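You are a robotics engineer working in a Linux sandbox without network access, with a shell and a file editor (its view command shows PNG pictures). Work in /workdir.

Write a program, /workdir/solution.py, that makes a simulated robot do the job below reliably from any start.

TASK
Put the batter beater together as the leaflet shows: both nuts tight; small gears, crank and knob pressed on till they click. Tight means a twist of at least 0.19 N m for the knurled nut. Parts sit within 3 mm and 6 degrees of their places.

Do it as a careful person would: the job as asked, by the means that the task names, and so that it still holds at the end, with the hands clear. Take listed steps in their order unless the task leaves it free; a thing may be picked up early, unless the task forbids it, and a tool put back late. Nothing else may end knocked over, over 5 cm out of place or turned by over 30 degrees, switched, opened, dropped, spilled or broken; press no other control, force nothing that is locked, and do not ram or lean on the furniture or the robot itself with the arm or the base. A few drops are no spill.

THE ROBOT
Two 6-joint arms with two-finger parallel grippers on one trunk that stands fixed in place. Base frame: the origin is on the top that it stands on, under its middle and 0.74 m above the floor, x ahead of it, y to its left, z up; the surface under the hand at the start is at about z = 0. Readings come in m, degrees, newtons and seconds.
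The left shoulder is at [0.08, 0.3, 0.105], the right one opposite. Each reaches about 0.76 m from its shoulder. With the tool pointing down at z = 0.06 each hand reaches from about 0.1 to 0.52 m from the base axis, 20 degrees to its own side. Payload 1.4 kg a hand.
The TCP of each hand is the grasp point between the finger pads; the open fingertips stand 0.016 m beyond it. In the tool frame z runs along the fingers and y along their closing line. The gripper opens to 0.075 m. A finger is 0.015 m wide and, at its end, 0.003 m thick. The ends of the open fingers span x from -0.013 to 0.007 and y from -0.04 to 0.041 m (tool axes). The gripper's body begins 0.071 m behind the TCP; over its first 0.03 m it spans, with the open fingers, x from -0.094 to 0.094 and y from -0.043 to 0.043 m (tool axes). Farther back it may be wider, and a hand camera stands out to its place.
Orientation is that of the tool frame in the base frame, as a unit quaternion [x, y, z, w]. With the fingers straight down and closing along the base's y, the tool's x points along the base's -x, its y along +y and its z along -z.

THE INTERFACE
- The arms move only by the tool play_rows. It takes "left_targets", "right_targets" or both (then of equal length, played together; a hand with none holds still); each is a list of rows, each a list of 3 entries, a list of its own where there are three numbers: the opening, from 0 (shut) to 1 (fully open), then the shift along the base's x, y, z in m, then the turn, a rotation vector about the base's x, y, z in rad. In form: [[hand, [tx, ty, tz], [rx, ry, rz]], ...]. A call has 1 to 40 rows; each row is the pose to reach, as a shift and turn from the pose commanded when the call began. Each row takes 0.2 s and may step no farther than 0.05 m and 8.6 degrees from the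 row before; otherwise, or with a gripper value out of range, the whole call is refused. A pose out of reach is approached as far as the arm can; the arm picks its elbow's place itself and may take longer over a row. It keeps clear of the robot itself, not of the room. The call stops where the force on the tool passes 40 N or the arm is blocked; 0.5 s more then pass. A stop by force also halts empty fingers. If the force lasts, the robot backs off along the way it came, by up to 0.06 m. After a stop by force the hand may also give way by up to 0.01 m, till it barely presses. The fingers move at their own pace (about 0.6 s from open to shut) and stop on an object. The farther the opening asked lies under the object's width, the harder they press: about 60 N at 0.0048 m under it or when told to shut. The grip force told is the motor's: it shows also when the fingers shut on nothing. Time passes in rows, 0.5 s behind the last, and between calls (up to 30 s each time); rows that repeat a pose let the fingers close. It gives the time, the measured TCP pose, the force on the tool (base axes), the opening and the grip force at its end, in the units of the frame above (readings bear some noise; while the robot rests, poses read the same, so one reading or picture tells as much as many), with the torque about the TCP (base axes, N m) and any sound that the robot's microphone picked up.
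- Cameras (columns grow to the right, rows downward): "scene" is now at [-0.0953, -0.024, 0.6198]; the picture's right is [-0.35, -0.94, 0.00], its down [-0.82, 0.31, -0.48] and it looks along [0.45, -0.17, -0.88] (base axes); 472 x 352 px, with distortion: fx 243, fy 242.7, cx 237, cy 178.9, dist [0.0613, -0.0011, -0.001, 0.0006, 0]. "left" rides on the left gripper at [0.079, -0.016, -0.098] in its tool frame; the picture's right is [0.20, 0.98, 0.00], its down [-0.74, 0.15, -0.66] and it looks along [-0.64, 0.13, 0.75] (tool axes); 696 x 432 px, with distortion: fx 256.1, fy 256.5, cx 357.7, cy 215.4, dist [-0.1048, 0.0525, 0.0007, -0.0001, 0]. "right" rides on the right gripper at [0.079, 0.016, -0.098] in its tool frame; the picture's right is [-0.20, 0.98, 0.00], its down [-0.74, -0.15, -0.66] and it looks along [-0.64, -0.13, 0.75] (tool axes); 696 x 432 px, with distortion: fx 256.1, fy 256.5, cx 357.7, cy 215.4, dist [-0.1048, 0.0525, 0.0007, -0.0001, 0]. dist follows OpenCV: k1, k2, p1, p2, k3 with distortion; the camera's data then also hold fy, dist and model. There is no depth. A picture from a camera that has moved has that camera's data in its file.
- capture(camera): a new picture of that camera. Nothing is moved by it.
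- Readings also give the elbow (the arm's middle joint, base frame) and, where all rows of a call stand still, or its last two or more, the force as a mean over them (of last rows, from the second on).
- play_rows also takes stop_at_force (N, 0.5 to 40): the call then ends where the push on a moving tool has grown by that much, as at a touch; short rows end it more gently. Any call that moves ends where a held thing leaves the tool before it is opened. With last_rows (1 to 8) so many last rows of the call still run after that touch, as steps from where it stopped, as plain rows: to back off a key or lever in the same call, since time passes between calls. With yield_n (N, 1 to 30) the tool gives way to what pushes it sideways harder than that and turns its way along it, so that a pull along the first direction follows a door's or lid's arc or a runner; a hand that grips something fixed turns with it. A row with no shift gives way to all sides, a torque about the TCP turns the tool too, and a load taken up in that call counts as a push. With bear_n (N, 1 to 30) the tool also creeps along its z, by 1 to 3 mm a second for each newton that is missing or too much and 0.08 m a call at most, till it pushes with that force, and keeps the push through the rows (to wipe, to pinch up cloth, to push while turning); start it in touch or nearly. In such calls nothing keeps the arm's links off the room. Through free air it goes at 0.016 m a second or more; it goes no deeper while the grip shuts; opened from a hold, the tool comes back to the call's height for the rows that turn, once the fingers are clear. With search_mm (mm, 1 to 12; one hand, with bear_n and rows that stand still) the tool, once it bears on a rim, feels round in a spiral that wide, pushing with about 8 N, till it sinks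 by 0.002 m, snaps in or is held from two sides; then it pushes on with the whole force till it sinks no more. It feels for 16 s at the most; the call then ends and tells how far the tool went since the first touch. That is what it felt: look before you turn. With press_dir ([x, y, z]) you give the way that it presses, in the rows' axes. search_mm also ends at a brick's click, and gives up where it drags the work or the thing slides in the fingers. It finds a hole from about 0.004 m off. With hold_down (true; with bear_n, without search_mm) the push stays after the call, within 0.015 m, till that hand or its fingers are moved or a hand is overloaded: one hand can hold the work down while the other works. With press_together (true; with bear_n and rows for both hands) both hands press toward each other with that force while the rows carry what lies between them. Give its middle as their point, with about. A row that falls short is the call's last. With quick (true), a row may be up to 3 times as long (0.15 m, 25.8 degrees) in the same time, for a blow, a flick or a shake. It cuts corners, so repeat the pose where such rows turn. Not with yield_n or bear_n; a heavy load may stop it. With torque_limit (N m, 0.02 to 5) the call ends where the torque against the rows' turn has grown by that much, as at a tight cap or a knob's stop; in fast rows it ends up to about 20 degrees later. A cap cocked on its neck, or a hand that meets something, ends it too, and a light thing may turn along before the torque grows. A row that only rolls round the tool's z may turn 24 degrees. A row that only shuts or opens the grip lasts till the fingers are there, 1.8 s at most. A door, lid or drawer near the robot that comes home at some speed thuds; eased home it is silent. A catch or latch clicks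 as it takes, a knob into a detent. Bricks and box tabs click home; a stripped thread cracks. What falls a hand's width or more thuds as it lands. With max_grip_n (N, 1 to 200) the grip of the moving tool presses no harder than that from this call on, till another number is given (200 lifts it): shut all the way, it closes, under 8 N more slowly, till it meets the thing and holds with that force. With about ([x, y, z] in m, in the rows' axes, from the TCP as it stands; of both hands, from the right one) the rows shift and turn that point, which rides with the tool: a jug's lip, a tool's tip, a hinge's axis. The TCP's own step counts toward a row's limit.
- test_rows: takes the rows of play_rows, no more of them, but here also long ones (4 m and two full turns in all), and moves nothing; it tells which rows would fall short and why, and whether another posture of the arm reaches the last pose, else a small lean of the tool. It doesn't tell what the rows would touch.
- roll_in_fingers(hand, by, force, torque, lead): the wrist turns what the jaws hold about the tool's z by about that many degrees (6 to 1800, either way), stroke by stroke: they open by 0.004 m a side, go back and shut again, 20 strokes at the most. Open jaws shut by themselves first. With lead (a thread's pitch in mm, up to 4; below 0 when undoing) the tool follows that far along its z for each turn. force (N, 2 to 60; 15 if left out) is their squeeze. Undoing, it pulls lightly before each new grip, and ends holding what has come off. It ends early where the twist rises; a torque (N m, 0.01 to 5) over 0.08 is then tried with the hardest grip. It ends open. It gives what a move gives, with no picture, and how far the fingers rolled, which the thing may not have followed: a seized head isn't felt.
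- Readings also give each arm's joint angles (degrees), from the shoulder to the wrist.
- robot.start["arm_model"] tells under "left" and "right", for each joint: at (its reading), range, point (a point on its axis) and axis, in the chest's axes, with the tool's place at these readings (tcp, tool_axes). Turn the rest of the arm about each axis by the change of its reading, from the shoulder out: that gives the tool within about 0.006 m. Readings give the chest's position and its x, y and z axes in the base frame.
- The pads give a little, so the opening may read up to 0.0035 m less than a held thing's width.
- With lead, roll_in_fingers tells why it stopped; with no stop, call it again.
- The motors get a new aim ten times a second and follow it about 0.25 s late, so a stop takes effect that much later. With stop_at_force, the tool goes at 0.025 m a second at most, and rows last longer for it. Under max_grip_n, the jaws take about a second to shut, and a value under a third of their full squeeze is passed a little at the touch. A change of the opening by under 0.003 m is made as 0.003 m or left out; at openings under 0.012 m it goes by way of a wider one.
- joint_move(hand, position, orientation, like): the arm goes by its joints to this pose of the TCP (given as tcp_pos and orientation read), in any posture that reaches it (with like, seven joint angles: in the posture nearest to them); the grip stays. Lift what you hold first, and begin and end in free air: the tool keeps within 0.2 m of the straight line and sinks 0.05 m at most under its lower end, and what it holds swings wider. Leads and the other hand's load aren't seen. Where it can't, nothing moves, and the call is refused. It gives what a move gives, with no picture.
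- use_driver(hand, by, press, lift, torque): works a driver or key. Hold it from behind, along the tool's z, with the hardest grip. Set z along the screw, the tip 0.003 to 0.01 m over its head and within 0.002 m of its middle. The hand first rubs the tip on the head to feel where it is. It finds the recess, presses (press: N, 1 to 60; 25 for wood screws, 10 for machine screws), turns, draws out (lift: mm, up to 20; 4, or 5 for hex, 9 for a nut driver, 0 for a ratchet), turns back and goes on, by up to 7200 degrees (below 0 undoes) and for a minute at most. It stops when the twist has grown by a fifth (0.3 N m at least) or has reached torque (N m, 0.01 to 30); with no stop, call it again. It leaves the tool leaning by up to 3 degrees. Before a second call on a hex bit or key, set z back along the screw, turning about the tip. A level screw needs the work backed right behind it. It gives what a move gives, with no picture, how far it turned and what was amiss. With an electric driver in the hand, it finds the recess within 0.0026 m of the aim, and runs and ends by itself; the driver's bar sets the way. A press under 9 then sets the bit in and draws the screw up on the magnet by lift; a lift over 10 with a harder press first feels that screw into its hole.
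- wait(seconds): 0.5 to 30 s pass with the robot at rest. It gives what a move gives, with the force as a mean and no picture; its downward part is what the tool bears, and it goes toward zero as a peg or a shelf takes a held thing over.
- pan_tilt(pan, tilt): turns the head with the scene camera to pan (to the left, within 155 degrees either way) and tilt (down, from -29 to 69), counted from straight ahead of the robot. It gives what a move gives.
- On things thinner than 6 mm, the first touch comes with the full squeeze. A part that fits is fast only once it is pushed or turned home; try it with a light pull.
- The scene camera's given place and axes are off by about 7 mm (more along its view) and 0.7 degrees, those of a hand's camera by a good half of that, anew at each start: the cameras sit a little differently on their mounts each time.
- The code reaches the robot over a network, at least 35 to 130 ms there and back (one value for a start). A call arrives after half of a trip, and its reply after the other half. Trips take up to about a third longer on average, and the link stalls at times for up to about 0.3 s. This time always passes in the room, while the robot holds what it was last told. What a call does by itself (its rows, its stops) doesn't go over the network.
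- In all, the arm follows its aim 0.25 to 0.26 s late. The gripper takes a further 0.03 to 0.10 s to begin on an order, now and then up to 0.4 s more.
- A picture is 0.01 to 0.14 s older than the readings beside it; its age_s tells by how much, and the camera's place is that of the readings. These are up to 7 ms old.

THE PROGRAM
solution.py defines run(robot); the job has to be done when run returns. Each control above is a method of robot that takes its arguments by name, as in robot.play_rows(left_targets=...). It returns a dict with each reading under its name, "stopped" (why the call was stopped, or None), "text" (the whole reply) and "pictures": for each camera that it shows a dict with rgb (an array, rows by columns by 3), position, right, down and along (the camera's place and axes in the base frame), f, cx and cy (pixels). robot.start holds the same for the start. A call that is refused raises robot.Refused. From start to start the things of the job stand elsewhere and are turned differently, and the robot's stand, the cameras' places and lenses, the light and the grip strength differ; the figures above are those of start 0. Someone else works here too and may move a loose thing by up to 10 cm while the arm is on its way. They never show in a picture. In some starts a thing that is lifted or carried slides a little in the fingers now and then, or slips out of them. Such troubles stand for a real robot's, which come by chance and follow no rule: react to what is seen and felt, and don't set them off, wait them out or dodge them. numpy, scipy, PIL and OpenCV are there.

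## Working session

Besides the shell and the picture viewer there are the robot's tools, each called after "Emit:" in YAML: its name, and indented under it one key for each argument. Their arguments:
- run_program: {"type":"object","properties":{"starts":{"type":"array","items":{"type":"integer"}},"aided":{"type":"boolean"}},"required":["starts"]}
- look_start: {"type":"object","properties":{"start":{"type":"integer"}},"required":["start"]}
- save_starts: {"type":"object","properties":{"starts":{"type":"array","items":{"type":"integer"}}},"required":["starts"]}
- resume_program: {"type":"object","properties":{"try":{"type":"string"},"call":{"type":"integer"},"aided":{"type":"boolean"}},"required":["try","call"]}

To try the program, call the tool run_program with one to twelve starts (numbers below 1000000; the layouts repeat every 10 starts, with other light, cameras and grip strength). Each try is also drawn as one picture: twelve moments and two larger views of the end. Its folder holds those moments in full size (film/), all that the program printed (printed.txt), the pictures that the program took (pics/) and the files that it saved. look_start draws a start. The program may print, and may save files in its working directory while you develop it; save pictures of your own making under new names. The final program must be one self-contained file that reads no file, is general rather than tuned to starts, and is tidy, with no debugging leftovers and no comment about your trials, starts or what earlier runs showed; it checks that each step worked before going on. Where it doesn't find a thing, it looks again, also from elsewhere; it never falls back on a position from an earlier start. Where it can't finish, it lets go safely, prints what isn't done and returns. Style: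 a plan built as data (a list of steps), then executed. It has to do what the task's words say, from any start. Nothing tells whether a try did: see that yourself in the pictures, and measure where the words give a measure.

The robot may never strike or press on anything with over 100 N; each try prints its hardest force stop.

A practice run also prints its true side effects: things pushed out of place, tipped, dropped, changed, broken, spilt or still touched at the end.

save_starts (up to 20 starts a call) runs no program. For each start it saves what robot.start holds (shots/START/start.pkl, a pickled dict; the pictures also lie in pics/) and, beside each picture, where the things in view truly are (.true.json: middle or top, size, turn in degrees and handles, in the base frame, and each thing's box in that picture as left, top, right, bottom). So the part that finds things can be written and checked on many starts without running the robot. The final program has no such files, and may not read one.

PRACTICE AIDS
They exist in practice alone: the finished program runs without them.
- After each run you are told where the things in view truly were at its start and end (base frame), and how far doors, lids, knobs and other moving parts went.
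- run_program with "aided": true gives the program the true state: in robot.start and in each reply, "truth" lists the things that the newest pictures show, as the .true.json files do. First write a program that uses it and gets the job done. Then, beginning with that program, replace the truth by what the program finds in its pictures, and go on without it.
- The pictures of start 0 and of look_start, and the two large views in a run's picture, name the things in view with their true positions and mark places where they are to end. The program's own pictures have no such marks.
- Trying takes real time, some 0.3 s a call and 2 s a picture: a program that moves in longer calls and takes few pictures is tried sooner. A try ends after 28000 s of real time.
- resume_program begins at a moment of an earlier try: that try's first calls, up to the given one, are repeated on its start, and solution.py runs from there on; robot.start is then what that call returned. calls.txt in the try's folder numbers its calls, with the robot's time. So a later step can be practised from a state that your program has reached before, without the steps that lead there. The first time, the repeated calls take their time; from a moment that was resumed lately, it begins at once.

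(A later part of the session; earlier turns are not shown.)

```bash
cd /workdir && cat src/a_geometry.py src/b1_solids.py src/b2_shapes.py
```

```text
"""Puts the batter beater together as its leaflet shows.

The arms are first calibrated from their own pictures. Every part has a small solid model whose
outline is fitted to the pictures; one hand carries a part while the other hand's camera watches.
Lengths are in metres and angles in radians unless a name or a comment says otherwise.
"""
import itertools

import cv2
import numpy as np
from scipy import ndimage
from scipy.spatial import ConvexHull, cKDTree
from scipy.spatial.transform import Rotation

MM = 0.001
DEG = np.pi / 180
X, Y, Z = np.eye(3)
HANDS = ("left", "right")


class Trouble(Exception):
    """A step did not work out; the text says why."""


# ---------------------------------------------------------------- geometry

def unit(v):
    return v / np.maximum(np.linalg.norm(v, axis=-1, keepdims=True), 1e-12)


def shift(x, y=None, z=None):
    """The pose that only translates, by a vector or by three numbers."""
    pose = np.eye(4)
    pose[:3, 3] = x if y is None else (x, y, z)
    return pose


def turn(vector):
    """The pose that only rotates, by a rotation vector."""
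    pose = np.eye(4)
    pose[:3, :3] = cv2.Rodrigues(np.asarray(vector, float))[0]
    return pose


def turns(axis, angles):
    """Rotations about coordinate axis 0, 1 or 2 as a stack of poses."""
    angles = np.asarray(angles, float)
    poses = np.broadcast_to(np.eye(4), angles.shape + (4, 4)).copy()
    i, j = (axis + 1) % 3, (axis + 2) % 3
    poses[..., i, i] = poses[..., j, j] = np.cos(angles)
    poses[..., j, i] = np.sin(angles)
    poses[..., i, j] = -poses[..., j, i]
    return poses


def inv(pose):
    return np.linalg.inv(pose)


def carry(pose, points):
    """Points given in a frame, expressed in that frame's parent."""
    points = np.asarray(points, float)
    origin = pose[..., None, :3, 3] if points.ndim > 1 else pose[..., :3, 3]
    return points @ pose[..., :3, :3].swapaxes(-1, -2) + origin


def rotation_of(pose):
    return Rotation.from_matrix(pose[..., :3, :3]).as_rotvec()


def angle_between(a, b):
    return np.arccos(np.clip(np.sum(unit(a) * unit(b), axis=-1), -1, 1))


def heading(vector):
    return np.arctan2(vector[..., 1], vector[..., 0])


def wrap(angle):
    return (angle + np.pi) % (2 * np.pi) - np.pi


def adjoint(pose):
    """Maps a twist (shift, then turn) in a frame to the twist in its parent."""
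    result = np.zeros((6, 6))
    result[:3, :3] = result[3:, 3:] = pose[:3, :3]
    result[:3, 3:] = np.cross(pose[:3, 3], pose[:3, :3].T).T
    return result


# ---------------------------------------------------------------- solid models

FACES = 20


def hull(points):
    """A convex solid as a fixed number of bounding planes."""
    planes = np.unique(ConvexHull(points).equations.round(7), axis=0)
    return planes[np.arange(FACES) % len(planes)]


def hidden(eye, points, solids):
    """Which points lie behind one of the convex solids."""
    if not len(solids) or not len(points):
        return np.zeros(len(points), bool)
    planes = solids.reshape(-1, 4).astype(np.float32)
    rays = points - eye
    rays = (rays - 0.4 * MM * unit(rays)).astype(np.float32)
    slope = planes[:, :3] @ rays.T + np.float32(1e-12)
    reach = (-(planes[:, :3] @ eye + planes[:, 3]).astype(np.float32)[:, None] / slope).reshape(len(solids), FACES, -1)
    slope = slope.reshape(reach.shape)
    enter = np.where(slope < 0, reach, 0).max(axis=1)
    leave = np.where(slope > 0, reach, 1).min(axis=1)
    return (np.maximum(enter, 0) < np.minimum(leave, 1)).any(axis=0)


def box_corners(low, high):
    return np.array(list(itertools.product(*zip(low, high))), float)


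class Round:
    """An upright piece, given in mm: a profile of (radius, height) swept round a point or a rectangle.

    The kind "hole" only has rims, "wall" is a thin shell, and "room" takes up space without an outline.
    """

    def __init__(self, profile, at=(0, 0), half=(0, 0), kind="solid"):
        self.profile = np.array(profile, float) * MM
        self.at, self.half, self.kind = np.array(at) * MM, np.array(half) * MM, kind
        ends = self.profile[[0, -1]] * [0, 1]
        self.sides = unit(np.diff(np.vstack([ends[0], self.profile, ends[1]]), axis=0))

    def outline(self, radius, step):
        """Points of the core, outward directions, for the cross-section of this radius."""
        count = max(3, int(radius * np.pi / 2 / step))
        cores, outs = [], []
        for quarter, corner in enumerate(([1, 1], [-1, 1], [-1, -1], [1, -1])):
            angles = (quarter + (np.arange(count) + 0.5) / count) * np.pi / 2
            cores.append(np.tile(self.half * corner, (count, 1)))
            outs.append(np.c_[np.cos(angles), np.sin(angles)])
            out = np.round([np.cos((quarter + 1) * np.pi / 2), np.sin((quarter + 1) * np.pi / 2)])
            run = np.abs(out[::-1]) * self.half
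            along = np.linspace(-1, 1, int(1.2 * run.sum() / step))
            cores.append(out * self.half + along[:, None] * run)
            outs.append(np.tile(out, (len(along), 1)))
        return np.vstack(cores) + self.at, np.vstack(outs)

    def edges(self, eye, step):
        """Rows of point, direction, weight and place in the profile for what may show as an edge."""
        rows = [np.zeros((0, 8))]
        if self.kind == "room":
            return rows[0]
        for index, (radius, height) in enumerate(self.profile):
            core, out = self.outline(radius, step)
            flat = core + radius * out
            away, above = np.sum((eye[:2] - flat) * out, axis=1), eye[2] - height
            below_side, above_side = self.sides[index:index + 2]
            first, second = (side[1] * away - side[0] * above > 0 for side in (below_side, above_side))
            bend = below_side[0] * above_side[1] - below_side[1] * above_side[0]
            if self.kind == "hole":
                weight = np.full(len(flat), float((above > 0) == (index > 0)))
            else:
                weight = (first != second) * (bend > 0) + (first & second) * (abs(bend) > 0.5) * 0.4
            rows.append(np.c_[flat, np.full(len(flat), height), -out[:, 1], out[:, 0], 0 * weight, weight,
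                              np.full(len(flat), index)][weight > 0])
        if self.kind != "hole":
            rows += self.flanks(eye, step)
        return np.vstack(rows)

    def flanks(self, eye, step):
        rows = []
        corners = np.unique(box_corners(-self.half, self.half), axis=0)
        for index, (low, high) in enumerate(zip(self.profile, self.profile[1:])):
            rise = high - low
            count = int(round(np.linalg.norm(rise) / step))
            if rise[1] < 0.5 * MM or not count:
                continue
            share = (np.arange(count) + 0.5) / count
            section = low + share[:, None] * rise
            for corner in corners:
                toward = eye[:2] - self.at - corner
                cosine = (low[0] + rise[0] / rise[1] * (eye[2] - low[1])) / np.linalg.norm(toward)
                if abs(cosine) >= 1:
                    continue
                for angle in heading(toward) + np.arccos(cosine) * np.array([1, -1]):
                    out = np.array([np.cos(angle), np.sin(angle)])
                    if (out * corner >= 0).all():
                        rest = np.tile([*unit(np.r_[rise[0] * out, rise[1]]), 1], (count, 1))
                        rows.append(np.c_[self.at + corner + section[:, :1] * out, section[:, 1], rest, index + share])
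        return rows

    def solids(self):
        """Convex solids just inside the piece, for what it hides."""
        if self.kind in ("hole", "room"):
            return []
        angles = (np.arange(16) + 0.5) * np.pi / 8
        out = np.c_[np.cos(angles), np.sin(angles)]
        core = self.at + np.sign(out) * self.half
        solids = []
        for low, high in zip(self.profile, self.profile[1:]):
            if high[1] - low[1] < 1.1 * MM:
                continue
            ends = [(low[0] - 0.2 * MM, low[1] + 0.1 * MM), (high[0] - 0.2 * MM, high[1] - 0.1 * MM)]
            rings = np.array([np.c_[core + (r - cut) * out, np.full(16, z)] for r, z in ends for cut in (0, 0.5 * MM)])
            if self.kind == "wall":
                solids += [hull(rings[:, [k - 1, k]].reshape(-1, 3)) for k in range(16)]
            else:
                solids.append(hull(rings[::2].reshape(-1, 3)))
        return solids

    def surface(self):
        """Points on the skin, for keeping clear of it."""
        if self.kind == "hole":
            return np.zeros((0, 3))
        step = np.clip(0.08 * (self.half.max() + self.profile[:, 0].max()), 2.5 * MM, 5 * MM)
        path = self.profile if self.kind == "wall" else np.vstack([self.profile[0] * [0, 1], self.profile,
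                                                                   self.profile[-1] * [0, 1]])
        points = []
        for low, high in zip(path, path[1:]):
            for radius, height in np.linspace(low, high, 2 + int(np.linalg.norm(high - low) / step)):
                core, out = self.outline(radius, step)
                points.append(np.c_[core + radius * out, np.full(len(out), height)])
        if self.half.all():
            grid = [np.linspace(a - h, a + h, 2 + int(2 * h / step)) for a, h in zip(self.at, self.half)]
            points.append(np.array(list(itertools.product(*grid, self.profile[[0, -1], 1]))))
        points = np.vstack(points)
        return points[np.unique((points / (0.7 * step)).round(), axis=0, return_index=True)[1]]


class Shape:
    """A rigid thing made of upright pieces."""

    def __init__(self, *pieces):
        self.pieces = pieces
        self.solids = np.array([solid for piece in pieces for solid in piece.solids()])
        self.cloud = np.vstack([piece.surface() for piece in pieces])
        self.middle = (self.cloud.min(axis=0) + self.cloud.max(axis=0)) / 2
        self.radius = np.linalg.norm(self.cloud - self.middle, axis=1).max()
        self.height = self.cloud[:, 2].max()
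        self.is_round = not any(piece.at.any() or piece.half.any() for piece in pieces)

    def edges(self, eye, spacing):
        """Edge rows as seen from the eye, about this angle apart, with their piece's number."""
        rows = []
        for number, piece in enumerate(self.pieces):
            distance = max(np.linalg.norm(eye - [*piece.at, piece.profile[:, 1].mean()]), 0.08)
            found = piece.edges(eye, spacing * distance)
            rows.append(np.c_[found, np.full(len(found), number)])
        return np.vstack(rows)


class Gripper:
    """The fingers at a given gap and the hand behind them, in the tool's frame."""

    NEAR_EDGE = np.array([(3.2, 2.2, 14.5), (3.6, 7.6, -12), (4.0, 23.0, -53), (4.0, 24.4, -63)]) * MM
    INNER_EDGE = np.array([(3.2, 0.0, 14.5), (3.6, 0.5, -12), (4.0, 2.6, -53), (4.0, 3.6, -63)]) * MM
    FAR_EDGE = np.array([(-8.0, 0.0, 14.5), (-29.0, 0.5, -12), (-62.0, 2.6, -53), (-70.0, 3.6, -63)]) * MM

    def __init__(self, gap):
        self.lines, solids = [], []
        for side in (1, -1):
            near, inner, far = ((edge + gap / 2 * Y) * [1, side, 1]
                                for edge in (self.NEAR_EDGE, self.INNER_EDGE, self.FAR_EDGE))
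            self.lines += [edge[k:k + 2] for edge in (near, far) for k in (0, 1)]
            back = np.c_[far[:, 0], near[:, 1:]]
            for k in range(3):
                corners = np.vstack([edge[k:k + 2] for edge in (near, inner, far, back)])
                solids.append(hull(corners + 0.8 * MM * np.sign(corners - corners.mean(axis=0))))
        solids.append(hull(box_corners((-0.094, -0.063, -0.1), (0.007, 0.063, -0.064))))
        solids.append(hull(box_corners((-0.078, -0.034, -0.2), (-0.01, 0.034, -0.1))))
        self.solids = np.array(solids)

    def edges(self, eye, spacing):
        rows = []
        for number, (start, end) in enumerate(self.lines):
            share = np.linspace(0.06, 0.94, 14)
            rows.append(np.c_[start + share[:, None] * (end - start), np.tile([*unit(end - start), 1], (14, 1)),
                              share, np.full(14, number)])
        return np.vstack(rows)


def rod(radius, low, high, tip=0.0, **where):
    """A cylinder, with a chamfer of the given size at its top."""
    top = [(radius, high - tip), (radius - tip, high)] if tip else [(radius, high)]
    return Round([(radius, low)] + top, **where)


def hole(radius, low, high, at=(0, 0)):
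    return Round([(radius, low), (radius, high)], at, kind="hole")


def plate(length, width, corner, low, high, at=(0, 0)):
    return rod(corner, low, high, at=at, half=(length / 2 - corner, width / 2 - corner))


POSTS = ((90, 0), (-90, 0))
SHAFTS = ((30, 0), (-30, 0))
CRANK_PIN = (60, 0)
SHAPES = {
    "stand": Shape(plate(230, 135, 25, 0, 12),
                   *(Round([(5, 12), (5, 112), (3, 113), (3, 163), (2, 164)], at) for at in POSTS)),
    "pot": Shape(Round([(58, 0), (66, 82), (67, 85)], kind="wall"),
                 *(rod(2, 2, 32, 0.8, at=at) for at in SHAFTS),
                 *(plate(42, 36, 8, 70, 78, (side * 86.5, 0)) for side in (1, -1)),
                 *(hole(7, 70, 78, at) for at in POSTS)),
    "beater": Shape(Round([(5.5, 0), (5.5, 88), (2.6, 90), (2.6, 112), (1.5, 114)]),
                    Round([(12, 3), (21, 18), (21, 42), (10, 60)], kind="room")),
    "bridge": Shape(plate(212, 44, 12, 0, 8), rod(3, 8, 23, 1), *(hole(3.5, 0, 8, at) for at in POSTS + SHAFTS)),
    "small gear": Shape(Round([(8.5, 0), (8.5, 8), (7, 8), (7, 17.5), (6, 18.5)]), rod(12, 0, 8, kind="room")),
    "drive gear": Shape(Round([(19, 0), (19, 7), (7.5, 7), (7.5, 34), (6, 35.5), (3.3, 35.5), (3.3, 44), (2.3, 45)]),
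                        rod(22.5, 0, 7, kind="room")),
    "sleeve": Shape(rod(7.5, 0, 21), hole(4, 0, 21)),
    "cover": Shape(plate(212, 50, 12, 0, 8), hole(8.5, 0, 8), *(hole(3.8, 0, 8, at) for at in POSTS)),
    "nut": Shape(rod(12, 0, 12, 0.8), hole(3.3, 0, 12)),
    "crank": Shape(rod(10.5, 0, 13), plate(62, 14, 4, 0, 10, (35.5, 0)), rod(3, 10, 30, 0.8, at=CRANK_PIN)),
    "knob": Shape(Round([(7.5, 0), (8, 17), (11.5, 23), (12.5, 29), (11.3, 34), (7.5, 37.8), (3, 39)])),
    "board": Shape(plate(280, 210, 1, 0, 8)),
}
```

```bash
cd /workdir && cat src/c_kinematics.py src/d_vision.py
```

```text
# ---------------------------------------------------------------- kinematics

JOINT_AXES = (2, 1, 1, 1, 0, 2)
LINKS = (shift(0.02, 0, 0), shift(0, 0, 0.264), shift(-0.06, 0, 0.245), shift(0, 0, 0.074), np.eye(4),
         shift(0.044, 0, 0.1663))
LOWEST = np.array([-140, -88, 2, -88, -88, -118]) * DEG
HIGHEST = np.array([140, 118, 175, 88, 88, 118]) * DEG
STIFFNESS = np.array([80, 80, 80, 10, 10, 10.0])
FRICTION = np.array([0.2, 0.5, 0.45, 0.6, 0.45, 0.35]) * DEG
SAG = np.array([0, 0.02, 0.13, 0.3, 0.5, 0]) * DEG
MASSES = ((1.2, 1, (0, 0, 0.13)), (0.9, 2, (-0.04, 0, 0.17)), (0.45, 3, (0, 0, 0.06)), (0.9, 5, (0.01, 0, 0.056)))
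CAMERA_TURN = {"left": (-34.35, -27.97, 74.72), "right": (-29.49, -36.25, 96.84)}


class Chain:
    """An arm's kinematics. Joint vectors are the motors' angles; offsets and sag make them true."""

    def __init__(self, hand):
        self.side = 1 if hand == "left" else -1
        self.base = shift(0.06, 0.3 * self.side, 0.105)
        self.mount = turn(np.array(CAMERA_TURN[hand]) * DEG) @ shift(0, 0.00374, -0.1265)
        self.offsets = np.zeros(6)

    def motors(self, reading):
        """Joint vector from the seven angles of a reading."""
        mirror = np.array([-self.side, 1, 1, 1, -self.side, -self.side])
        return (np.delete(reading, 2) - [0, 0, 0, 0, 90, 0]) * mirror * DEG

    def frames(self, angles):
        """The frame of each joint, then the tool's."""
        pose, frames = self.base, []
        for joint, (axis, link) in enumerate(zip(JOINT_AXES, LINKS)):
            frames.append(pose @ turns(axis, angles[..., joint]))
            pose = frames[-1] @ link
        return np.stack(frames + [pose], axis=-3)

    def read_pose(self, q):
        """The tool's pose as the robot reckons it."""
        return self.frames(q)[..., 6, :, :]

    def jacobian(self, angles, point):
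        """Motion of a point that rides with the tool, and the tool's turn, for each joint."""
        frames = self.frames(angles)
        axes = frames[range(6), :3, JOINT_AXES]
        return np.hstack([np.cross(axes, point - frames[:6, :3, 3]), axes]).T

    def gravity(self, q):
        """Torque of the arm's own weight at each joint."""
        frames = self.frames(q)
        torque = np.zeros(q.shape)
        for mass, link, middle in MASSES:
            middle = carry(frames[..., link, :, :], middle)
            for joint in range(1, link + 1):
                frame = frames[..., joint, :3, :]
                moment = np.cross(middle - frame[..., 3], -9.81 * mass * Z)
                torque[..., joint] += np.sum(moment * frame[..., JOINT_AXES[joint]], axis=-1)
        return torque

    def true_angles(self, q):
        return q + self.offsets + SAG * self.gravity(q)

    def tool(self, q):
        return self.read_pose(self.true_angles(q))

    def solve(self, poses):
        """Joint vectors that truly reach tool poses; not a number where the arm is too short."""
        wrist = inv(self.base) @ poses @ inv(LINKS[5])
        swing = heading(wrist[..., :3, 3])
        wrist = turns(2, -swing) @ wrist
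        pitch = np.arctan2(wrist[..., 0, 2], wrist[..., 2, 2]) % (2 * np.pi)
        lean = -np.arcsin(np.clip(wrist[..., 1, 2], -1, 1))
        roll = np.arctan2(wrist[..., 1, 0], wrist[..., 1, 1])
        out = wrist[..., 0, 3] - LINKS[0][0, 3] - LINKS[3][2, 3] * np.sin(pitch)
        up = wrist[..., 2, 3] - LINKS[3][2, 3] * np.cos(pitch)
        upper, fore = LINKS[1][2, 3], np.linalg.norm(LINKS[2][:3, 3])
        with np.errstate(invalid="ignore"):
            bend = np.arccos((out ** 2 + up ** 2 - upper ** 2 - fore ** 2) / (2 * upper * fore))
        shoulder = wrap(np.arctan2(out, up) - np.arctan2(fore * np.sin(bend), upper + fore * np.cos(bend)))
        elbow = bend - np.arctan2(LINKS[2][0, 3], LINKS[2][2, 3])
        angles = np.stack([swing, shoulder, elbow, wrap(pitch - shoulder - elbow), lean, roll], axis=-1)
        return angles - self.offsets - SAG * self.gravity(angles - self.offsets)


def slack(q):
    """Angle left to the nearest joint limit; negative where the pose is out of reach."""
    return np.nan_to_num(np.minimum(q - LOWEST, HIGHEST - q).min(axis=-1), nan=-1.0)


# ---------------------------------------------------------------- pictures and fitting

class Picture:
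    """One camera's picture with its lens, and what the arms did when it was taken."""

    def __init__(self, camera, data, joints, gaps):
        self.camera, self.joints, self.gaps = camera, joints, gaps
        self.rgb = np.asarray(data["rgb"], np.uint8)
        self.size = np.array(self.rgb.shape[1::-1])
        self.focal = np.array([data["f"], data.get("fy", data["f"])])
        self.centre = np.array([data["cx"], data["cy"]])
        self.lens = np.array(data.get("dist", np.zeros(5)), float)
        self.pose = shift(data["position"])
        self.pose[:3, :3] = Rotation.from_matrix(np.c_[data["right"], data["down"], data["along"]]).as_matrix()
        self.slopes = None

    def pixels(self, local):
        """Pixels of points given in the camera's frame; points out of its sight land outside."""
        flat = local[..., :2] / np.maximum(local[..., 2:], 1e-3)
        flat = flat / np.maximum(1, np.linalg.norm(flat, axis=-1, keepdims=True) / 2)
        a, b = flat[..., 0], flat[..., 1]
        k1, k2, p1, p2, k3 = self.lens
        square = a * a + b * b
        scale = 1 + square * (k1 + square * (k2 + square * k3))
        bent = [a * scale + 2 * p1 * a * b + p2 * (square + 2 * a * a),
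                b * scale + p1 * (square + 2 * b * b) + 2 * p2 * a * b]
        return np.where(local[..., 2:] > 0.01, np.stack(bent, axis=-1) * self.focal + self.centre, -1e3)

    def project(self, points):
        return self.pixels(carry(inv(self.pose), points))

    def rays(self, pixels):
        """Directions in the camera's frame, with a depth of one."""
        matrix = np.array([[self.focal[0], 0, self.centre[0]], [0, self.focal[1], self.centre[1]], [0, 0, 1]])
        flat = cv2.undistortPointsIter(np.array(pixels, float).reshape(-1, 1, 2), matrix, self.lens, None, None,
                                       (cv2.TERM_CRITERIA_COUNT, 15, 0))[:, 0]
        return np.c_[flat, np.ones(len(flat))]

    def shows(self, pixels, margin=4):
        return ((pixels > margin) & (pixels < self.size - 1 - margin)).all(axis=-1)

    def prepare(self):
        """Colour gradients, and a map of edge directions that is alike for faint and strong edges."""
        if self.slopes is None:
            image = cv2.GaussianBlur(self.rgb.astype(np.float32), (0, 0), 0.6)
            image *= 130 / max(np.percentile(image, 70), 1)
            self.slopes = [cv2.Scharr(image, cv2.CV_32F, dx, 1 - dx) / 32 for dx in (1, 0)]
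            across, down = self.slopes
            xx, yy, xy = (cv2.GaussianBlur((a * b).sum(axis=2), (0, 0), 0.6)
                          for a, b in ((across, across), (down, down), (across, down)))
            scale = 0.5 * (xx + yy) + 0.5 * cv2.dilate(xx + yy, np.ones((3, 3), np.uint8)) + 25
            self.grain = np.dstack([(xx - yy) / scale, 2 * xy / scale])

    def agreement(self, pixels, normals):
        """From -1 to 1: how well the picture has an edge with that normal at those pixels."""
        self.prepare()
        grain = sample(self.grain, pixels)
        return grain[..., 0] * (normals[:, 0] ** 2 - normals[:, 1] ** 2) + 2 * grain[..., 1] * normals.prod(axis=1)

    def crossings(self, pixels, normals, reach):
        """Offsets in pixels and strengths of the clearest edges along each normal."""
        self.prepare()
        offsets = np.arange(-reach - 0.5, reach + 0.6, 0.5)
        line = pixels[:, None] + offsets[:, None] * normals[:, None]
        tangents = (normals @ [[0, 1], [-1, 0]])[:, None]
        across, down = (sum(sample(slope, line + k * tangents) for k in (-1, 0, 1)) / 3 for slope in self.slopes)
        nx, ny = normals.T[:, :, None, None]
        strength = np.linalg.norm(across * nx + down * ny, axis=2)
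        skew = np.linalg.norm(across * ny - down * nx, axis=2)[:, 1:-1]
        before, here, after = strength[:, :-2], strength[:, 1:-1], strength[:, 2:]
        place = offsets[1:-1] + 0.25 * (before - after) / np.minimum(before - 2 * here + after, -1e-6)
        clear = np.maximum(here ** 2 - 2 * skew ** 2 - 2, 0) / (here ** 2 + 30) * ((here > before) & (here >= after))
        best = np.argsort(-clear * np.exp(-0.5 * (offsets[1:-1] / reach) ** 2), axis=1)[:, :4]
        return np.take_along_axis(place.clip(-99, 99), best, 1), np.take_along_axis(clear, best, 1)


def sample(image, pixels):
    """Bilinear values of an image at an array of pixels."""
    flat = pixels.reshape(-1, 2).astype(np.float32)
    grid = np.vstack([flat, np.zeros((-len(flat) % 1024, 2), np.float32)]).reshape(-1, 1024, 2)
    values = cv2.remap(image, grid, None, cv2.INTER_LINEAR) if len(flat) else image[:0]
    return values.reshape((-1,) + image.shape[2:])[:len(flat)].reshape(pixels.shape[:-1] + image.shape[2:])


def moved_solids(solids, pose):
    return solids @ inv(pose)


class Fit:
    """Finds the poses of cameras and things that best explain the edges in some pictures.

    A frame is a list of factors: fixed poses, and small motions that are linear in the unknowns.
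    The unknowns are scaled so that each is expected within about one of zero.
    """

    SPACING = 0.01

    def __init__(self):
        self.x = np.zeros(0)
        self.views, self.things = [], []
        self.information = None

    def loose(self, spread, joint=None):
        """A factor that moves by the six spreads (or the columns of a matrix) given, or about a joint's axis."""
        basis = np.asarray(spread, float)
        if joint is not None:
            basis = np.eye(6)[:, [3 + JOINT_AXES[joint]]] * basis
        elif basis.ndim == 1:
            basis = np.diag(basis)[:, basis > 0]
        index = len(self.x) + np.arange(basis.shape[1])
        self.x = np.r_[self.x, np.zeros(len(index))]
        return basis, index

    def motion(self, factor):
        basis, index = factor
        return basis @ self.x[index]

    def evaluate(self, frame):
        """A frame's pose, and its twist in the base frame for each unknown."""
        pose, twists = np.eye(4), np.zeros((6, len(self.x)))
        for factor in frame:
            if isinstance(factor, tuple):
                motion = self.motion(factor)
                pose = pose @ shift(motion[:3])
                twists[:, factor[1]] += adjoint(pose) @ factor[0]
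                pose = pose @ turn(motion[3:])
            else:
                pose = pose @ factor
        return pose, twists

    def pose(self, frame):
        return self.evaluate(frame)[0]

    def view(self, picture, frame, blockers=()):
        """Adds a picture with its camera's frame and the solids that hide things from it."""
        self.views.append((picture, frame, np.reshape(blockers, (-1, FACES, 4))))

    def thing(self, shape, frame, trust=1.0, only=None):
        """Adds a thing, seen by all pictures or only by some, and returns its number."""
        self.things.append((shape, frame, trust, only))
        return len(self.things) - 1

    def trace(self, wanted):
        """For each picture and wanted thing: the visible edge points and how the unknowns move them."""
        placed = [self.evaluate(frame) for _, frame, _, _ in self.things]
        for picture, frame, blockers in self.views:
            camera, camera_twists = self.evaluate(frame)
            picture.pose, eye, back = camera, camera[:3, 3], inv(camera)
            present = [k for k, thing in enumerate(self.things) if thing[3] is None or picture in thing[3]]
            bulky = [k for k in present if isinstance(self.things[k][0], Shape)]
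            sight = {k: carry(placed[k][0], self.things[k][0].middle) - eye for k in bulky}
            width = {k: np.arcsin(min(1, self.things[k][0].radius / np.linalg.norm(sight[k]))) for k in bulky}
            for number in (k for k in wanted if k in present):
                (shape, _, trust, _), (pose, twists) = self.things[number], placed[number]
                if number in bulky and angle_between(sight[number], camera[:3, 2]) > 65 * DEG + width[number]:
                    continue
                rows = shape.edges(carry(inv(pose), eye), self.SPACING)
                points = carry(pose, rows[:, :3])
                keep = picture.shows(picture.pixels(carry(back, points)))
                if number in bulky:
                    solids = [moved_solids(self.things[k][0].solids, placed[k][0]) for k in bulky
                              if angle_between(sight[k], sight[number]) < width[k] + width[number]]
                    keep[keep] = ~hidden(eye, points[keep], np.concatenate([blockers] + solids))
                if keep.sum() < 3:
                    continue
                rows, points = rows[keep], points[keep]
                pixels = picture.pixels(carry(back, points))
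                lens = (picture.pixels(carry(back, points + 1e-5 * np.eye(3)[:, None])) - pixels).transpose(1, 2, 0) / 1e-5
                along = np.einsum("nij,nj->ni", lens, rows[:, 3:6] @ pose[:3, :3].T)
                density = np.linalg.norm(along, axis=1) / np.linalg.norm(lens[:, 0], axis=1)
                yield dict(picture=picture, thing=number, pixels=pixels, rows=rows,
                           normals=unit(along) @ [[0, 1], [-1, 0]], weights=trust * rows[:, 6] * np.minimum(density, 1),
                           lens=np.concatenate([lens, np.cross(points[:, None], lens)], axis=2),
                           twists=twists - camera_twists)

    def seek(self, numbers, index, rng, tries=1500, width=1.3):
        """Moves some unknowns to where these things' outlines agree best with the pictures."""
        traces = list(self.trace(numbers))
        total = sum(len(trace["pixels"]) for trace in traces)
        parts = []
        for trace in traces:
            some = slice(None, None, 1 + total // 500)
            parts.append((trace, some, trace["lens"][some] @ trace["twists"][:, index]))
        if not parts:
            return
        mass = sum(trace["weights"][some].sum() for trace, some, _ in parts)
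        guesses = np.vstack([np.zeros(len(index)), width * rng.standard_normal((tries, len(index))) - self.x[index]])
        for scatter in (0.3, 0.15, 0.07, 0.03, 0):
            score = -0.004 * np.sum((guesses + self.x[index]) ** 2, axis=1)
            for trace, some, moves in parts:
                pixels = trace["pixels"][some] + np.tensordot(guesses, moves, (1, 2))
                score += trace["picture"].agreement(pixels, trace["normals"][some]) @ trace["weights"][some] / mass
            best = guesses[np.argsort(-score)[:tries // 75]]
            guesses = np.vstack([best, best.repeat(14, axis=0) + scatter * rng.standard_normal((14 * len(best), len(index)))])
        self.x[index] += best[0]

    def refine(self, numbers=None, reaches=(3, 1.5), extra=None):
        """Draws the outlines onto the nearest edges; extra gives further information and its pull."""
        numbers = range(len(self.things)) if numbers is None else numbers
        for reach in reaches:
            prior, pull = np.eye(len(self.x)), -self.x
            if extra:
                more = extra(self)
                prior, pull = prior + more[0], pull + more[1]
            groups = []
            for trace in self.trace(numbers):
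                used = np.flatnonzero(np.abs(trace["twists"]).sum(axis=0) > 1e-12)
                moves = np.einsum("ni,nij->nj", trace["normals"], trace["lens"])
                groups.append((used, trace["twists"][:, used], moves, trace["weights"],
                               *trace["picture"].crossings(trace["pixels"], trace["normals"], reach + 1)))
            step = np.zeros(len(self.x))
            for blur in np.geomspace(0.7 * reach, max(0.55, 0.3 * reach), 5):
                information, gradient = prior.copy(), pull.copy()
                for used, twists, moves, weights, places, strengths in groups:
                    likely = strengths * np.exp(-0.5 * ((places - (moves @ (twists @ step[used]))[:, None]) / blur) ** 2)
                    likely *= (weights / (likely.sum(axis=1) + 0.15) / (blur ** 2 + 0.5))[:, None]
                    information[np.ix_(used, used)] += twists.T @ (moves.T * likely.sum(axis=1)) @ moves @ twists
                    gradient[used] += twists.T @ (moves.T @ (likely * places).sum(axis=1))
                step = np.linalg.solve(information, gradient)
            self.x += step
            self.information = information

    def support(self, number):
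        """How well a thing's outline is borne out (0 to 1), and how much of it is in sight."""
        total = mass = 0.0
        for trace in self.trace([number]):
            places, strengths = trace["picture"].crossings(trace["pixels"], trace["normals"], 1.5)
            total += (strengths * np.exp(-0.5 * (places / 0.9) ** 2)).max(axis=1) @ trace["weights"]
            mass += trace["weights"].sum()
        return total / max(mass, 1e-9), mass

    def doubt(self, frame, other, point):
        """Covariance of where a point of one frame lies against another frame."""
        (pose, twists), (_, others) = self.evaluate(frame), self.evaluate(other)
        twists = twists - others
        moves = twists[:3] + np.cross(twists[3:].T, carry(pose, point)).T
        return moves @ np.linalg.solve(self.information, moves.T)
```

```bash
cd /workdir && cat dev/base0.py dev/mont.py dev/show.py dev/zoom.py dev/ba.py dev/fitk3.py dev/sfm.py dev/kin.py dev/cam0.py
```

```text
import time,pickle
CAM={'left':np.array([.079,-.016,-.098]),'right':np.array([.079,.016,-.098])}
class Bot:
    def __init__(s,robot):
        s.r=robot;s.last=robot.start
        s.K={h:Kin(robot.start['arm_model'][h]) for h in('left','right')}
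        s.cmd={h:s.pose(h) for h in s.K}; s.g={h:1. for h in s.K}; s.log=[]
    def pose(s,h): return np.array(s.last[h+'_tcp_pos']),Rot.from_quat(s.last[h+'_orientation']).as_matrix()
    def jm(s,h,p,R):
        try: s.last=s.r.joint_move(hand=h,position=list(map(float,p)),orientation=Rot.from_matrix(R).as_quat().tolist())
        except s.r.Refused as ex:
            print('refused',h,np.round(p,3),ex);return False
        s.cmd[h]=(np.array(p,float),R);return True
    def mv(s,h,p,R=None,g=None,step=.04,hold=0,**kw):
        p0,R0=s.cmd[h];R=R0 if R is None else R;p=np.array(p,float)
        if g is not None:s.g[h]=g
        d=p-p0;w=Rot.from_matrix(R@R0.T).as_rotvec()
        n=int(max(1,np.ceil(np.linalg.norm(d)/step),np.ceil(np.linalg.norm(w)/.13)))
        rows=[[s.g[h],(d*k/n).tolist(),(w*k/n).tolist()] for k in range(1,n+1)]
        rows+=rows[-1:]*hold
        s.last=s.r.play_rows(**{h+'_targets':rows},**kw);s.cmd[h]=(p,R)
        if s.last['stopped'] or 'out of reach' in s.last['text']: print('STOP',h,p.round(3),s.last['stopped'],[l for l in s.last['text'].split('\n') if 'reach' in l])
        if s.last['stopped']: s.cmd[h]=s.pose(h)
        return s.last
    def cap(s,h,tag=''):
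        r=s.r.capture(camera=h);p=dict(r['pictures'][h]);
        s.log.append(dict(cam=h,tag=tag,pic=p,truth=r.get('truth'),state={k:v for k,v in s.last.items() if k not in('pictures','text','truth')},cmd=dict(s.cmd)))
        return r
    def save(s): pickle.dump(s.log,open('log.pkl','wb'))
    def view(s,h,target,dist,az,el,off=25):
        """camera at dist from target, heading az, looking el below level; target off deg above the picture's middle"""
        d=Rz(az)@Ry(el)@[1,0,0];c=np.array(target)-dist*d
        R=tool(az+(7 if h=='right' else -7),49-el+off)
        return c-R@CAM[h],R
    def az(s,h,p): return np.degrees(np.arctan2(p[1]-(.3 if h=='left' else -.3),p[0]-.06))
    def q(s,h): return s.K[h].ik(*s.cmd[h],np.array(s.last[h+'_joint angles'])[IDX])[0]
    def mq(s,h,q1,g=None):
        q0=s.q(h);p0,R0=s.cmd[h];K=s.K[h]
        if g is not None:s.g[h]=g
        for n in range(1,80):
            P=[(p0,R0)]+[K.fk(q0+(q1-q0)*k/n)[:2] for k in range(1,n+1)]
            if all(np.linalg.norm(a[0]-b[0])<.045 and Rot.from_matrix(a[1]@b[1].T).magnitude()<.14 for a,b in zip(P,P[1:])):break
        rows=[[s.g[h],(p-p0).tolist(),Rot.from_matrix(R@R0.T).as_rotvec().tolist()] for p,R in P[1:]]
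        s.last=s.r.play_rows(**{h+'_targets':rows});s.cmd[h]=P[-1]
        if s.last['stopped'] or 'out of reach' in s.last['text']: print('STOP',h,s.last['stopped'],[l for l in s.last['text'].split('\n') if 'reach' in l])
    def low(s,h,q):
        p,R=s.K[h].fk(q)[:2]
        pts=np.array([[0,.04,.016],[0,-.04,.016],[.11,.04,-.07],[.11,-.04,-.07],[-.1,.043,-.07],[-.1,-.043,-.07],[.11,0,-.13]])@R.T+p
        return pts[:,2].min(),pts
    def seq(s,h,Q,g=None,**kw):
        p0,R0=s.cmd[h];K=s.K[h]
        if g is not None:s.g[h]=g
        P=[K.fk(q)[:2] for q in Q]
        rows=[[s.g[h],(p-p0).tolist(),Rot.from_matrix(R@R0.T).as_rotvec().tolist()] for p,R in P]
        s.last=s.r.play_rows(**{h+'_targets':rows},**kw);s.cmd[h]=P[-1]
        if s.last['stopped']:print('STOP',s.last['stopped'])
        return s.last
import sys,cv2,numpy as np,os
def mont(files,out,cols=2,s=1.0,crop=None,lab=True):
    g=[]
    for f in files:
        i=cv2.imread(f) if isinstance(f,str) else f
        if crop: i=i[crop[1]:crop[3],crop[0]:crop[2]]
        i=cv2.resize(i,None,fx=s,fy=s,interpolation=cv2.INTER_CUBIC if s>1 else cv2.INTER_AREA)
        if lab and isinstance(f,str): cv2.putText(i,os.path.basename(f)[:-4],(3,14),0,.45,(0,255,255),1)
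        g.append(i)
    H=max(i.shape[0] for i in g);W=max(i.shape[1] for i in g)
    g=[cv2.copyMakeBorder(i,0,H-i.shape[0],0,W-i.shape[1],0) for i in g]
    while len(g)%cols: g.append(g[0]*0)
    cv2.imwrite(out,np.vstack([np.hstack(g[k:k+cols]) for k in range(0,len(g),cols)]))
if __name__=='__main__':
    a=sys.argv[1:]
    crop=None if a[3]=='-' else list(map(int,a[3].split(',')))
    mont(a[4:],a[0],int(a[1]),float(a[2]),crop)
import sys,pickle,cv2,numpy as np
sys.path.insert(0,'/workdir/dev')
from mont import mont
# show.py run out cols scale crop idx...
a=sys.argv[1:]
L=pickle.load(open(f'runs/{a[0]}/log.pkl','rb'))
crop=None if a[4]=='-' else list(map(int,a[4].split(',')))
ims=[]
for k in a[5:]:
    i=np.ascontiguousarray(L[int(k)]['pic']['rgb'][...,::-1])
    if crop:i=i[crop[1]:crop[3],crop[0]:crop[2]]
    if L[int(k)]['cam']!='scene': i=i[::-1,::-1]
    s=float(a[3]);i=cv2.resize(i,None,fx=s,fy=s,interpolation=cv2.INTER_CUBIC)
    cv2.putText(i,k+' '+str(L[int(k)]['tag']),(3,14),0,.45,(0,255,255),1);ims.append(i)
mont(ims,a[1],int(a[2]))
import cv2,numpy as np
def zoom(rgb,box,s,gam=1.,step=20):
    x0,y0,x1,y1=box
    M=np.array([[s,0,-x0*s],[0,s,-y0*s]],float)
    i=cv2.warpAffine(np.ascontiguousarray(rgb[...,::-1]),M,(int((x1-x0)*s),int((y1-y0)*s)),flags=cv2.INTER_CUBIC)
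    if gam!=1:i=(255*(i/255.)**gam).astype(np.uint8)
    if step:
      for x in range(-(-x0//step)*step,x1,step):
        cv2.putText(i,str(x),(int((x-x0)*s)-10,10),0,.35,(0,255,255),1)
        for y in range(-(-y0//step)*step,y1,step): cv2.circle(i,(int((x-x0)*s),int((y-y0)*s)),1,(0,255,255),-1)
      for y in range(-(-y0//step)*step,y1,step): cv2.putText(i,str(y),(0,int((y-y0)*s)+4),0,.35,(0,255,255),1)
    return i
import sys,pickle,time;sys.path.insert(0,'/workdir/dev')
from cam0 import *;from kin import *
import scipy.sparse as sp
run=sys.argv[1]
ci,pi,ray,L=pickle.load(open(f'v/tracks_{run}.pkl','rb'))
R0=np.array([camR(l['pic']) for l in L]);C0=np.array([l['pic']['position'] for l in L])
R=R0.copy();C=C0.copy();N=len(L)
def skew(v):
    S=np.zeros(v.shape[:-1]+(3,3));S[...,0,1]=-v[...,2];S[...,0,2]=v[...,1];S[...,1,2]=-v[...,0];return S-S.swapaxes(-1,-2)
def tri(sc):
    d=np.einsum('nij,nj->ni',R[ci],ray);d/=np.linalg.norm(d,axis=1)[:,None]
    A=np.eye(3)-d[:,:,None]*d[:,None,:];w=np.ones(len(d));P=pi.max()+1
    for it in range(12):
        H=np.zeros((P,3,3));g=np.zeros((P,3));np.add.at(H,pi,A*w[:,None,None]);np.add.at(g,pi,np.einsum('nij,nj->ni',A,C[ci])*w[:,None])
        X=np.linalg.solve(H+1e-9*np.eye(3),g[...,None])[...,0]
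        v=X[pi]-C[ci];e=np.linalg.norm(v/np.linalg.norm(v,axis=1)[:,None]-d,axis=1)*256
        w=1/(1+(e/max(sc,40*.6**it))**2)
    return X,e
for sc in(20,10,5,3,2,1,.7,.5,.5):
    X,e=tri(sc)
    good=(e<3*sc+1)&(np.linalg.norm(X[pi]-C[ci],axis=1)>.17)
    cnt=np.bincount(pi,good);good&=(cnt[pi]>=5)&(cnt[pi]>.4*np.bincount(pi)[pi])
    c,p,r=ci[good],pi[good],ray[good]
    for it in range(3):
        v=X[p]-C[c];x=np.einsum('nji,nj->ni',R[c],v)
        res=(x[:,:2]/x[:,2:]-r[:,:2])*256
        D=np.zeros((len(x),2,3));D[:,0,0]=D[:,1,1]=1/x[:,2];D[:,:,2]=-x[:,:2]/x[:,2:]**2
        Jp=256*D@R[c].swapaxes(1,2);Jc=np.concatenate([-Jp,Jp@skew(v)],2)
        w=np.sqrt(1/(1+(res**2).sum(1)/sc**2))/sc
        n=len(x);rows=np.arange(2*n).reshape(n,2,1)
        A=sp.csr_matrix(((Jc*w[:,None,None]).ravel(),(np.broadcast_to(rows,(n,2,6)).ravel(),np.broadcast_to(c[:,None,None]*6+np.arange(6),(n,2,6)).ravel())),shape=(2*n,6*N))
        B=sp.csr_matrix(((Jp*w[:,None,None]).ravel(),(np.broadcast_to(rows,(n,2,3)).ravel(),np.broadcast_to(p[:,None,None]*3+np.arange(3),(n,2,3)).ravel())),shape=(2*n,3*len(X)))
        rr=(res*w[:,None]).ravel()
        Hp=np.zeros((len(X),3,3));np.add.at(Hp,p,Jp.swapaxes(1,2)@Jp*(w**2)[:,None,None])
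        Hi=sp.block_diag(list(np.linalg.inv(Hp+1*np.eye(3))),format='csr')
        pw=np.tile([1/.01**2]*3+[1/.06**2]*3,N)
        d0=np.c_[C-C0,Rot.from_matrix(R@R0.swapaxes(1,2)).as_rotvec()].ravel()
        E=A.T@B;S=(A.T@A-E@Hi@E.T).toarray()+np.diag(pw)
        gp=B.T@rr;dc=-np.linalg.solve(S,A.T@rr+pw*d0-E@(Hi@gp));dp=-Hi@(gp+E.T@dc)
        dc=dc.reshape(N,6);C=C+dc[:,:3];R=Rot.from_rotvec(dc[:,3:]).as_matrix()@R;X=X+dp.reshape(-1,3)
    print(sc,good.sum(),np.median(np.linalg.norm(res,axis=1)))
print(np.bincount(c,minlength=N))
pickle.dump((R,C,X[np.unique(p)],np.bincount(c,minlength=N),L),open(f'v/ba_{run}.pkl','wb'))
pickle.dump(S-np.diag(pw),open(f'v/S_{run}.pkl','wb'))
import sys;exec(open('/workdir/dev/fitk2.py').read().split('def model')[0])
H=pickle.load(open(f'v/S_{run}.pkl','rb'))*(.5/.45)**2
Cov=np.linalg.inv(H+np.diag(np.tile([1/.01**2]*3+[1/.06**2]*3,len(L))))
I=np.r_[D['left'][0],D['right'][0]];ix=(I[:,None]*6+np.arange(6)).ravel();Cov=Cov[np.ix_(ix,ix)]
import scipy.linalg as sl
# linear model about a first fit
exec('def model'+open('/workdir/dev/fitk2.py').read().split('def model')[1].split('for use in')[0])
s=least_squares(model,np.zeros(91),args=([0]*5,),max_nfev=4);x0=s.x
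U=np.tile([1e-3]*3+[np.pi/180]*3,len(I))
f=lambda x:np.concatenate(model(x,[1]*5,True)).ravel()*U
r0=f(x0);J=np.array([(f(x0+1e-3*e)-r0)/1e-3 for e in np.eye(91)]).T
r0=r0-J@x0
def score(prior,jn,extra=None,show=False):
    Cn=Cov.copy();k=0
    for h in K:
        for p,Rt,A,P in D[h][2]:
            c=p+Rt@D[h][3];Jq=np.vstack([np.cross(A,c-P).T,A.T])*np.radians(jn)
            Cn[k:k+6,k:k+6]+=Jq@Jq.T;k+=6
    pr=np.r_[[10,10,10,3,3,3,2],prior,prior];JJ=J
    if extra is not None: JJ=np.c_[J,extra[0]];pr=np.r_[pr,extra[1]]
    Ct=Cn+(JJ*pr**2)@JJ.T;Lc=np.linalg.cholesky(Ct);z=sl.solve_triangular(Lc,r0,lower=True)
    if show:
        x=-pr**2*(JJ.T@np.linalg.solve(Ct,r0));print(x[7:49].reshape(7,6));print(x[49:91].reshape(7,6));print(x[91:])
    return round(.5*z@z+np.log(np.diag(Lc)).sum(),1),round(z@z/len(z),2)
def P(comp=0,play=0,dr=0,gain=0,base=0): return np.r_[[1.5]*6,[2.5]*3,[.5]*3,[comp]*6,[play]*6,[dr]*6,[gain]*6,[base*3]*3,[base]*3]
if __name__=='__main__':
  for nm,pr in dict(none=P(),comp=P(comp=.5),play=P(play=.2),dr=P(dr=.1),gain=P(gain=.3),base=P(base=.3),cp=P(.5,.2),cg=P(.5,0,0,.3),all=P(.5,.2,.1,.3,.3)).items():
    print(nm,[score(pr,np.ones(6)*jn) for jn in(0,.03,.06,.1,.2)])
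  score(P(.5,.2,.1,.3,.3),np.ones(6)*.06,show=True)
import sys,pickle,time;sys.path.insert(0,'/workdir/dev')
from cam0 import *;from kin import *
import scipy.sparse as sp
from scipy.sparse.linalg import spsolve
run=sys.argv[1]
L=pickle.load(open(f'runs/{run}/log.pkl','rb'))
L=[l for l in L if l['tag'] in('cal','rep')]
mask={}
for h in('left','right'):
    g=np.array([cv2.cvtColor(l['pic']['rgb'],cv2.COLOR_RGB2GRAY) for l in L if l['cam']==h])
    m=(np.percentile(g,35,axis=0)<85).astype(np.uint8)
    mask[h]=1-cv2.dilate(m,np.ones((11,11),np.uint8))
sift=cv2.SIFT_create(1200,contrastThreshold=.02,enable_precise_upscale=True)
F=[]
for l in L:
    g=cv2.cvtColor(l['pic']['rgb'],cv2.COLOR_RGB2GRAY)
    k,d=sift.detectAndCompute(g,mask[l['cam']])
    uv=np.array([x.pt for x in k]);d=np.sqrt(d/d.sum(1,keepdims=True))
    r=unproj(l['pic'],uv)
    F.append((uv,d,r))
print('feat',np.median([len(f[0]) for f in F]))
Rs=[camR(l['pic']) for l in L];Cs=[np.array(l['pic']['position']) for l in L]
M={}
for i in range(len(L)):
  for j in range(i):
    S=F[i][1]@F[j][1].T
    a=S.argmax(1);b=S.argmax(0);s=np.sort(S,1)[:,-2:]
    d1=np.sqrt(np.maximum(2-2*s[:,1],0));d2=np.sqrt(np.maximum(2-2*s[:,0],1e-9))
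    ok=(b[a]==np.arange(len(a)))&(d1<.8*d2)
    I=np.flatnonzero(ok);J=a[ok]
    if len(I)<15:continue
    u=F[i][2][I]@Rs[i].T;v=F[j][2][J]@Rs[j].T
    u/=np.linalg.norm(u,axis=1)[:,None];v/=np.linalg.norm(v,axis=1)[:,None]
    E,m=cv2.findEssentialMat(F[i][2][I,:2],F[j][2][J,:2],np.eye(3),cv2.RANSAC,.999,1.2/256)
    if m is None or m.sum()<15:continue
    m=m[:,0]>0;M[i,j]=(I[m],J[m])
print('pairs',len(M))
par={}
def find(x):
    while par.setdefault(x,x)!=x: par[x]=par[par[x]];x=par[x]
    return x
mem={}
for (i,j),(I,J) in sorted(M.items(),key=lambda kv:-len(kv[1][0])):
    for a,b in zip(I,J):
        x,y=find((i,a)),find((j,b))
        if x==y:continue
        mx=mem.setdefault(x,{x[0]});my=mem.setdefault(y,{y[0]})
        if mx&my:continue
        par[x]=y;my|=mx
T={}
for x in list(par):T.setdefault(find(x),[]).append(x)
T=[t for t in T.values() if len(t)>=4]
ci=np.array([o[0] for t in T for o in t]);pi=np.array([n for n,t in enumerate(T) for o in t]);ray=np.array([F[o[0]][2][o[1]] for t in T for o in t])
print('tracks',len(T),len(ci))
pickle.dump((ci,pi,ray,[{k:(v if k!='pic' else {a:b for a,b in v.items() if a!='rgb'}) for k,v in l.items()} for l in L]),open(f'v/tracks_{run}.pkl','wb'))
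import numpy as np
from scipy.spatial.transform import Rotation as Rot
def rv(v): return Rot.from_rotvec(v).as_matrix()
def Rx(d): return rv([np.radians(d),0,0])
def Ry(d): return rv([0,np.radians(d),0])
def Rz(d): return rv([0,0,np.radians(d)])
DOWN=np.diag([-1.,1,-1])
def tool(yaw,pitch=0,side=0): return Rz(yaw)@Rx(side)@Ry(-pitch)@DOWN
IDX=[0,1,3,4,5,6]
class Kin:
    def __init__(s,m):
        s.at=np.array(m['at'])[IDX]; s.rng=np.array(m['range'])[IDX]
        s.pt=np.array(m['point'])[IDX]+[0,0,.105]; s.ax=np.array(m['axis'])[IDX]
        s.ax/=np.linalg.norm(s.ax,axis=1)[:,None]
        s.p0=np.array(m['tcp'])+[0,0,.105]; s.R0=np.array(m['tool_axes']).T
    def fk(s,q):
        R=np.eye(3);t=np.zeros(3);A=[];P=[]
        for i in range(6):
            A.append(R@s.ax[i]);P.append(R@s.pt[i]+t)
            r=rv(s.ax[i]*np.radians(q[i]-s.at[i]))
            t=R@(s.pt[i]-r@s.pt[i])+t;R=R@r
        return R@s.p0+t,R@s.R0,np.array(A),np.array(P)
    def ik(s,p,R,q=None):
        q=s.at.copy() if q is None else np.array(q,float)
        for _ in range(80):
            pp,RR,A,P=s.fk(q)
            e=np.r_[p-pp,.2*Rot.from_matrix(R@RR.T).as_rotvec()]
            if np.linalg.norm(e)<1e-5:break
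            J=np.vstack([np.cross(A,pp-P).T,.2*A.T])
            d=np.linalg.solve(J.T@J+1e-5*np.eye(6),J.T@e)
            d*=min(1,.4/abs(d).max())
            q=np.clip(q+np.degrees(d),s.rng[:,0],s.rng[:,1])
        return q,np.linalg.norm(e)
import numpy as np,cv2
def camR(p): 
    R=np.array([p['right'],p['down'],p['along']]).T
    u,_,v=np.linalg.svd(R);return u@v
def proj(p,X,R=None,c=None):
    R=camR(p) if R is None else R;c=p['position'] if c is None else c
    x=(np.atleast_2d(X)-c)@R
    return projc(p,x)
def projc(p,x):
    a=x[:,0]/x[:,2];b=x[:,1]/x[:,2];k1,k2,p1,p2,k3=p['dist'];r=a*a+b*b
    s=1+r*(k1+r*(k2+r*k3))
    return np.c_[p['f']*(a*s+2*p1*a*b+p2*(r+2*a*a))+p['cx'],p['fy']*(b*s+p1*(r+2*b*b)+2*p2*a*b)+p['cy']]
def unproj(p,uv):
    K=np.array([[p['f'],0,p['cx']],[0,p['fy'],p['cy']],[0,0,1]])
    x=cv2.undistortPointsIter(np.array(uv,float).reshape(-1,1,2),K,np.array(p['dist']),None,None,(3,30,1e-9))[:,0]
    return np.c_[x,np.ones(len(x))]
```

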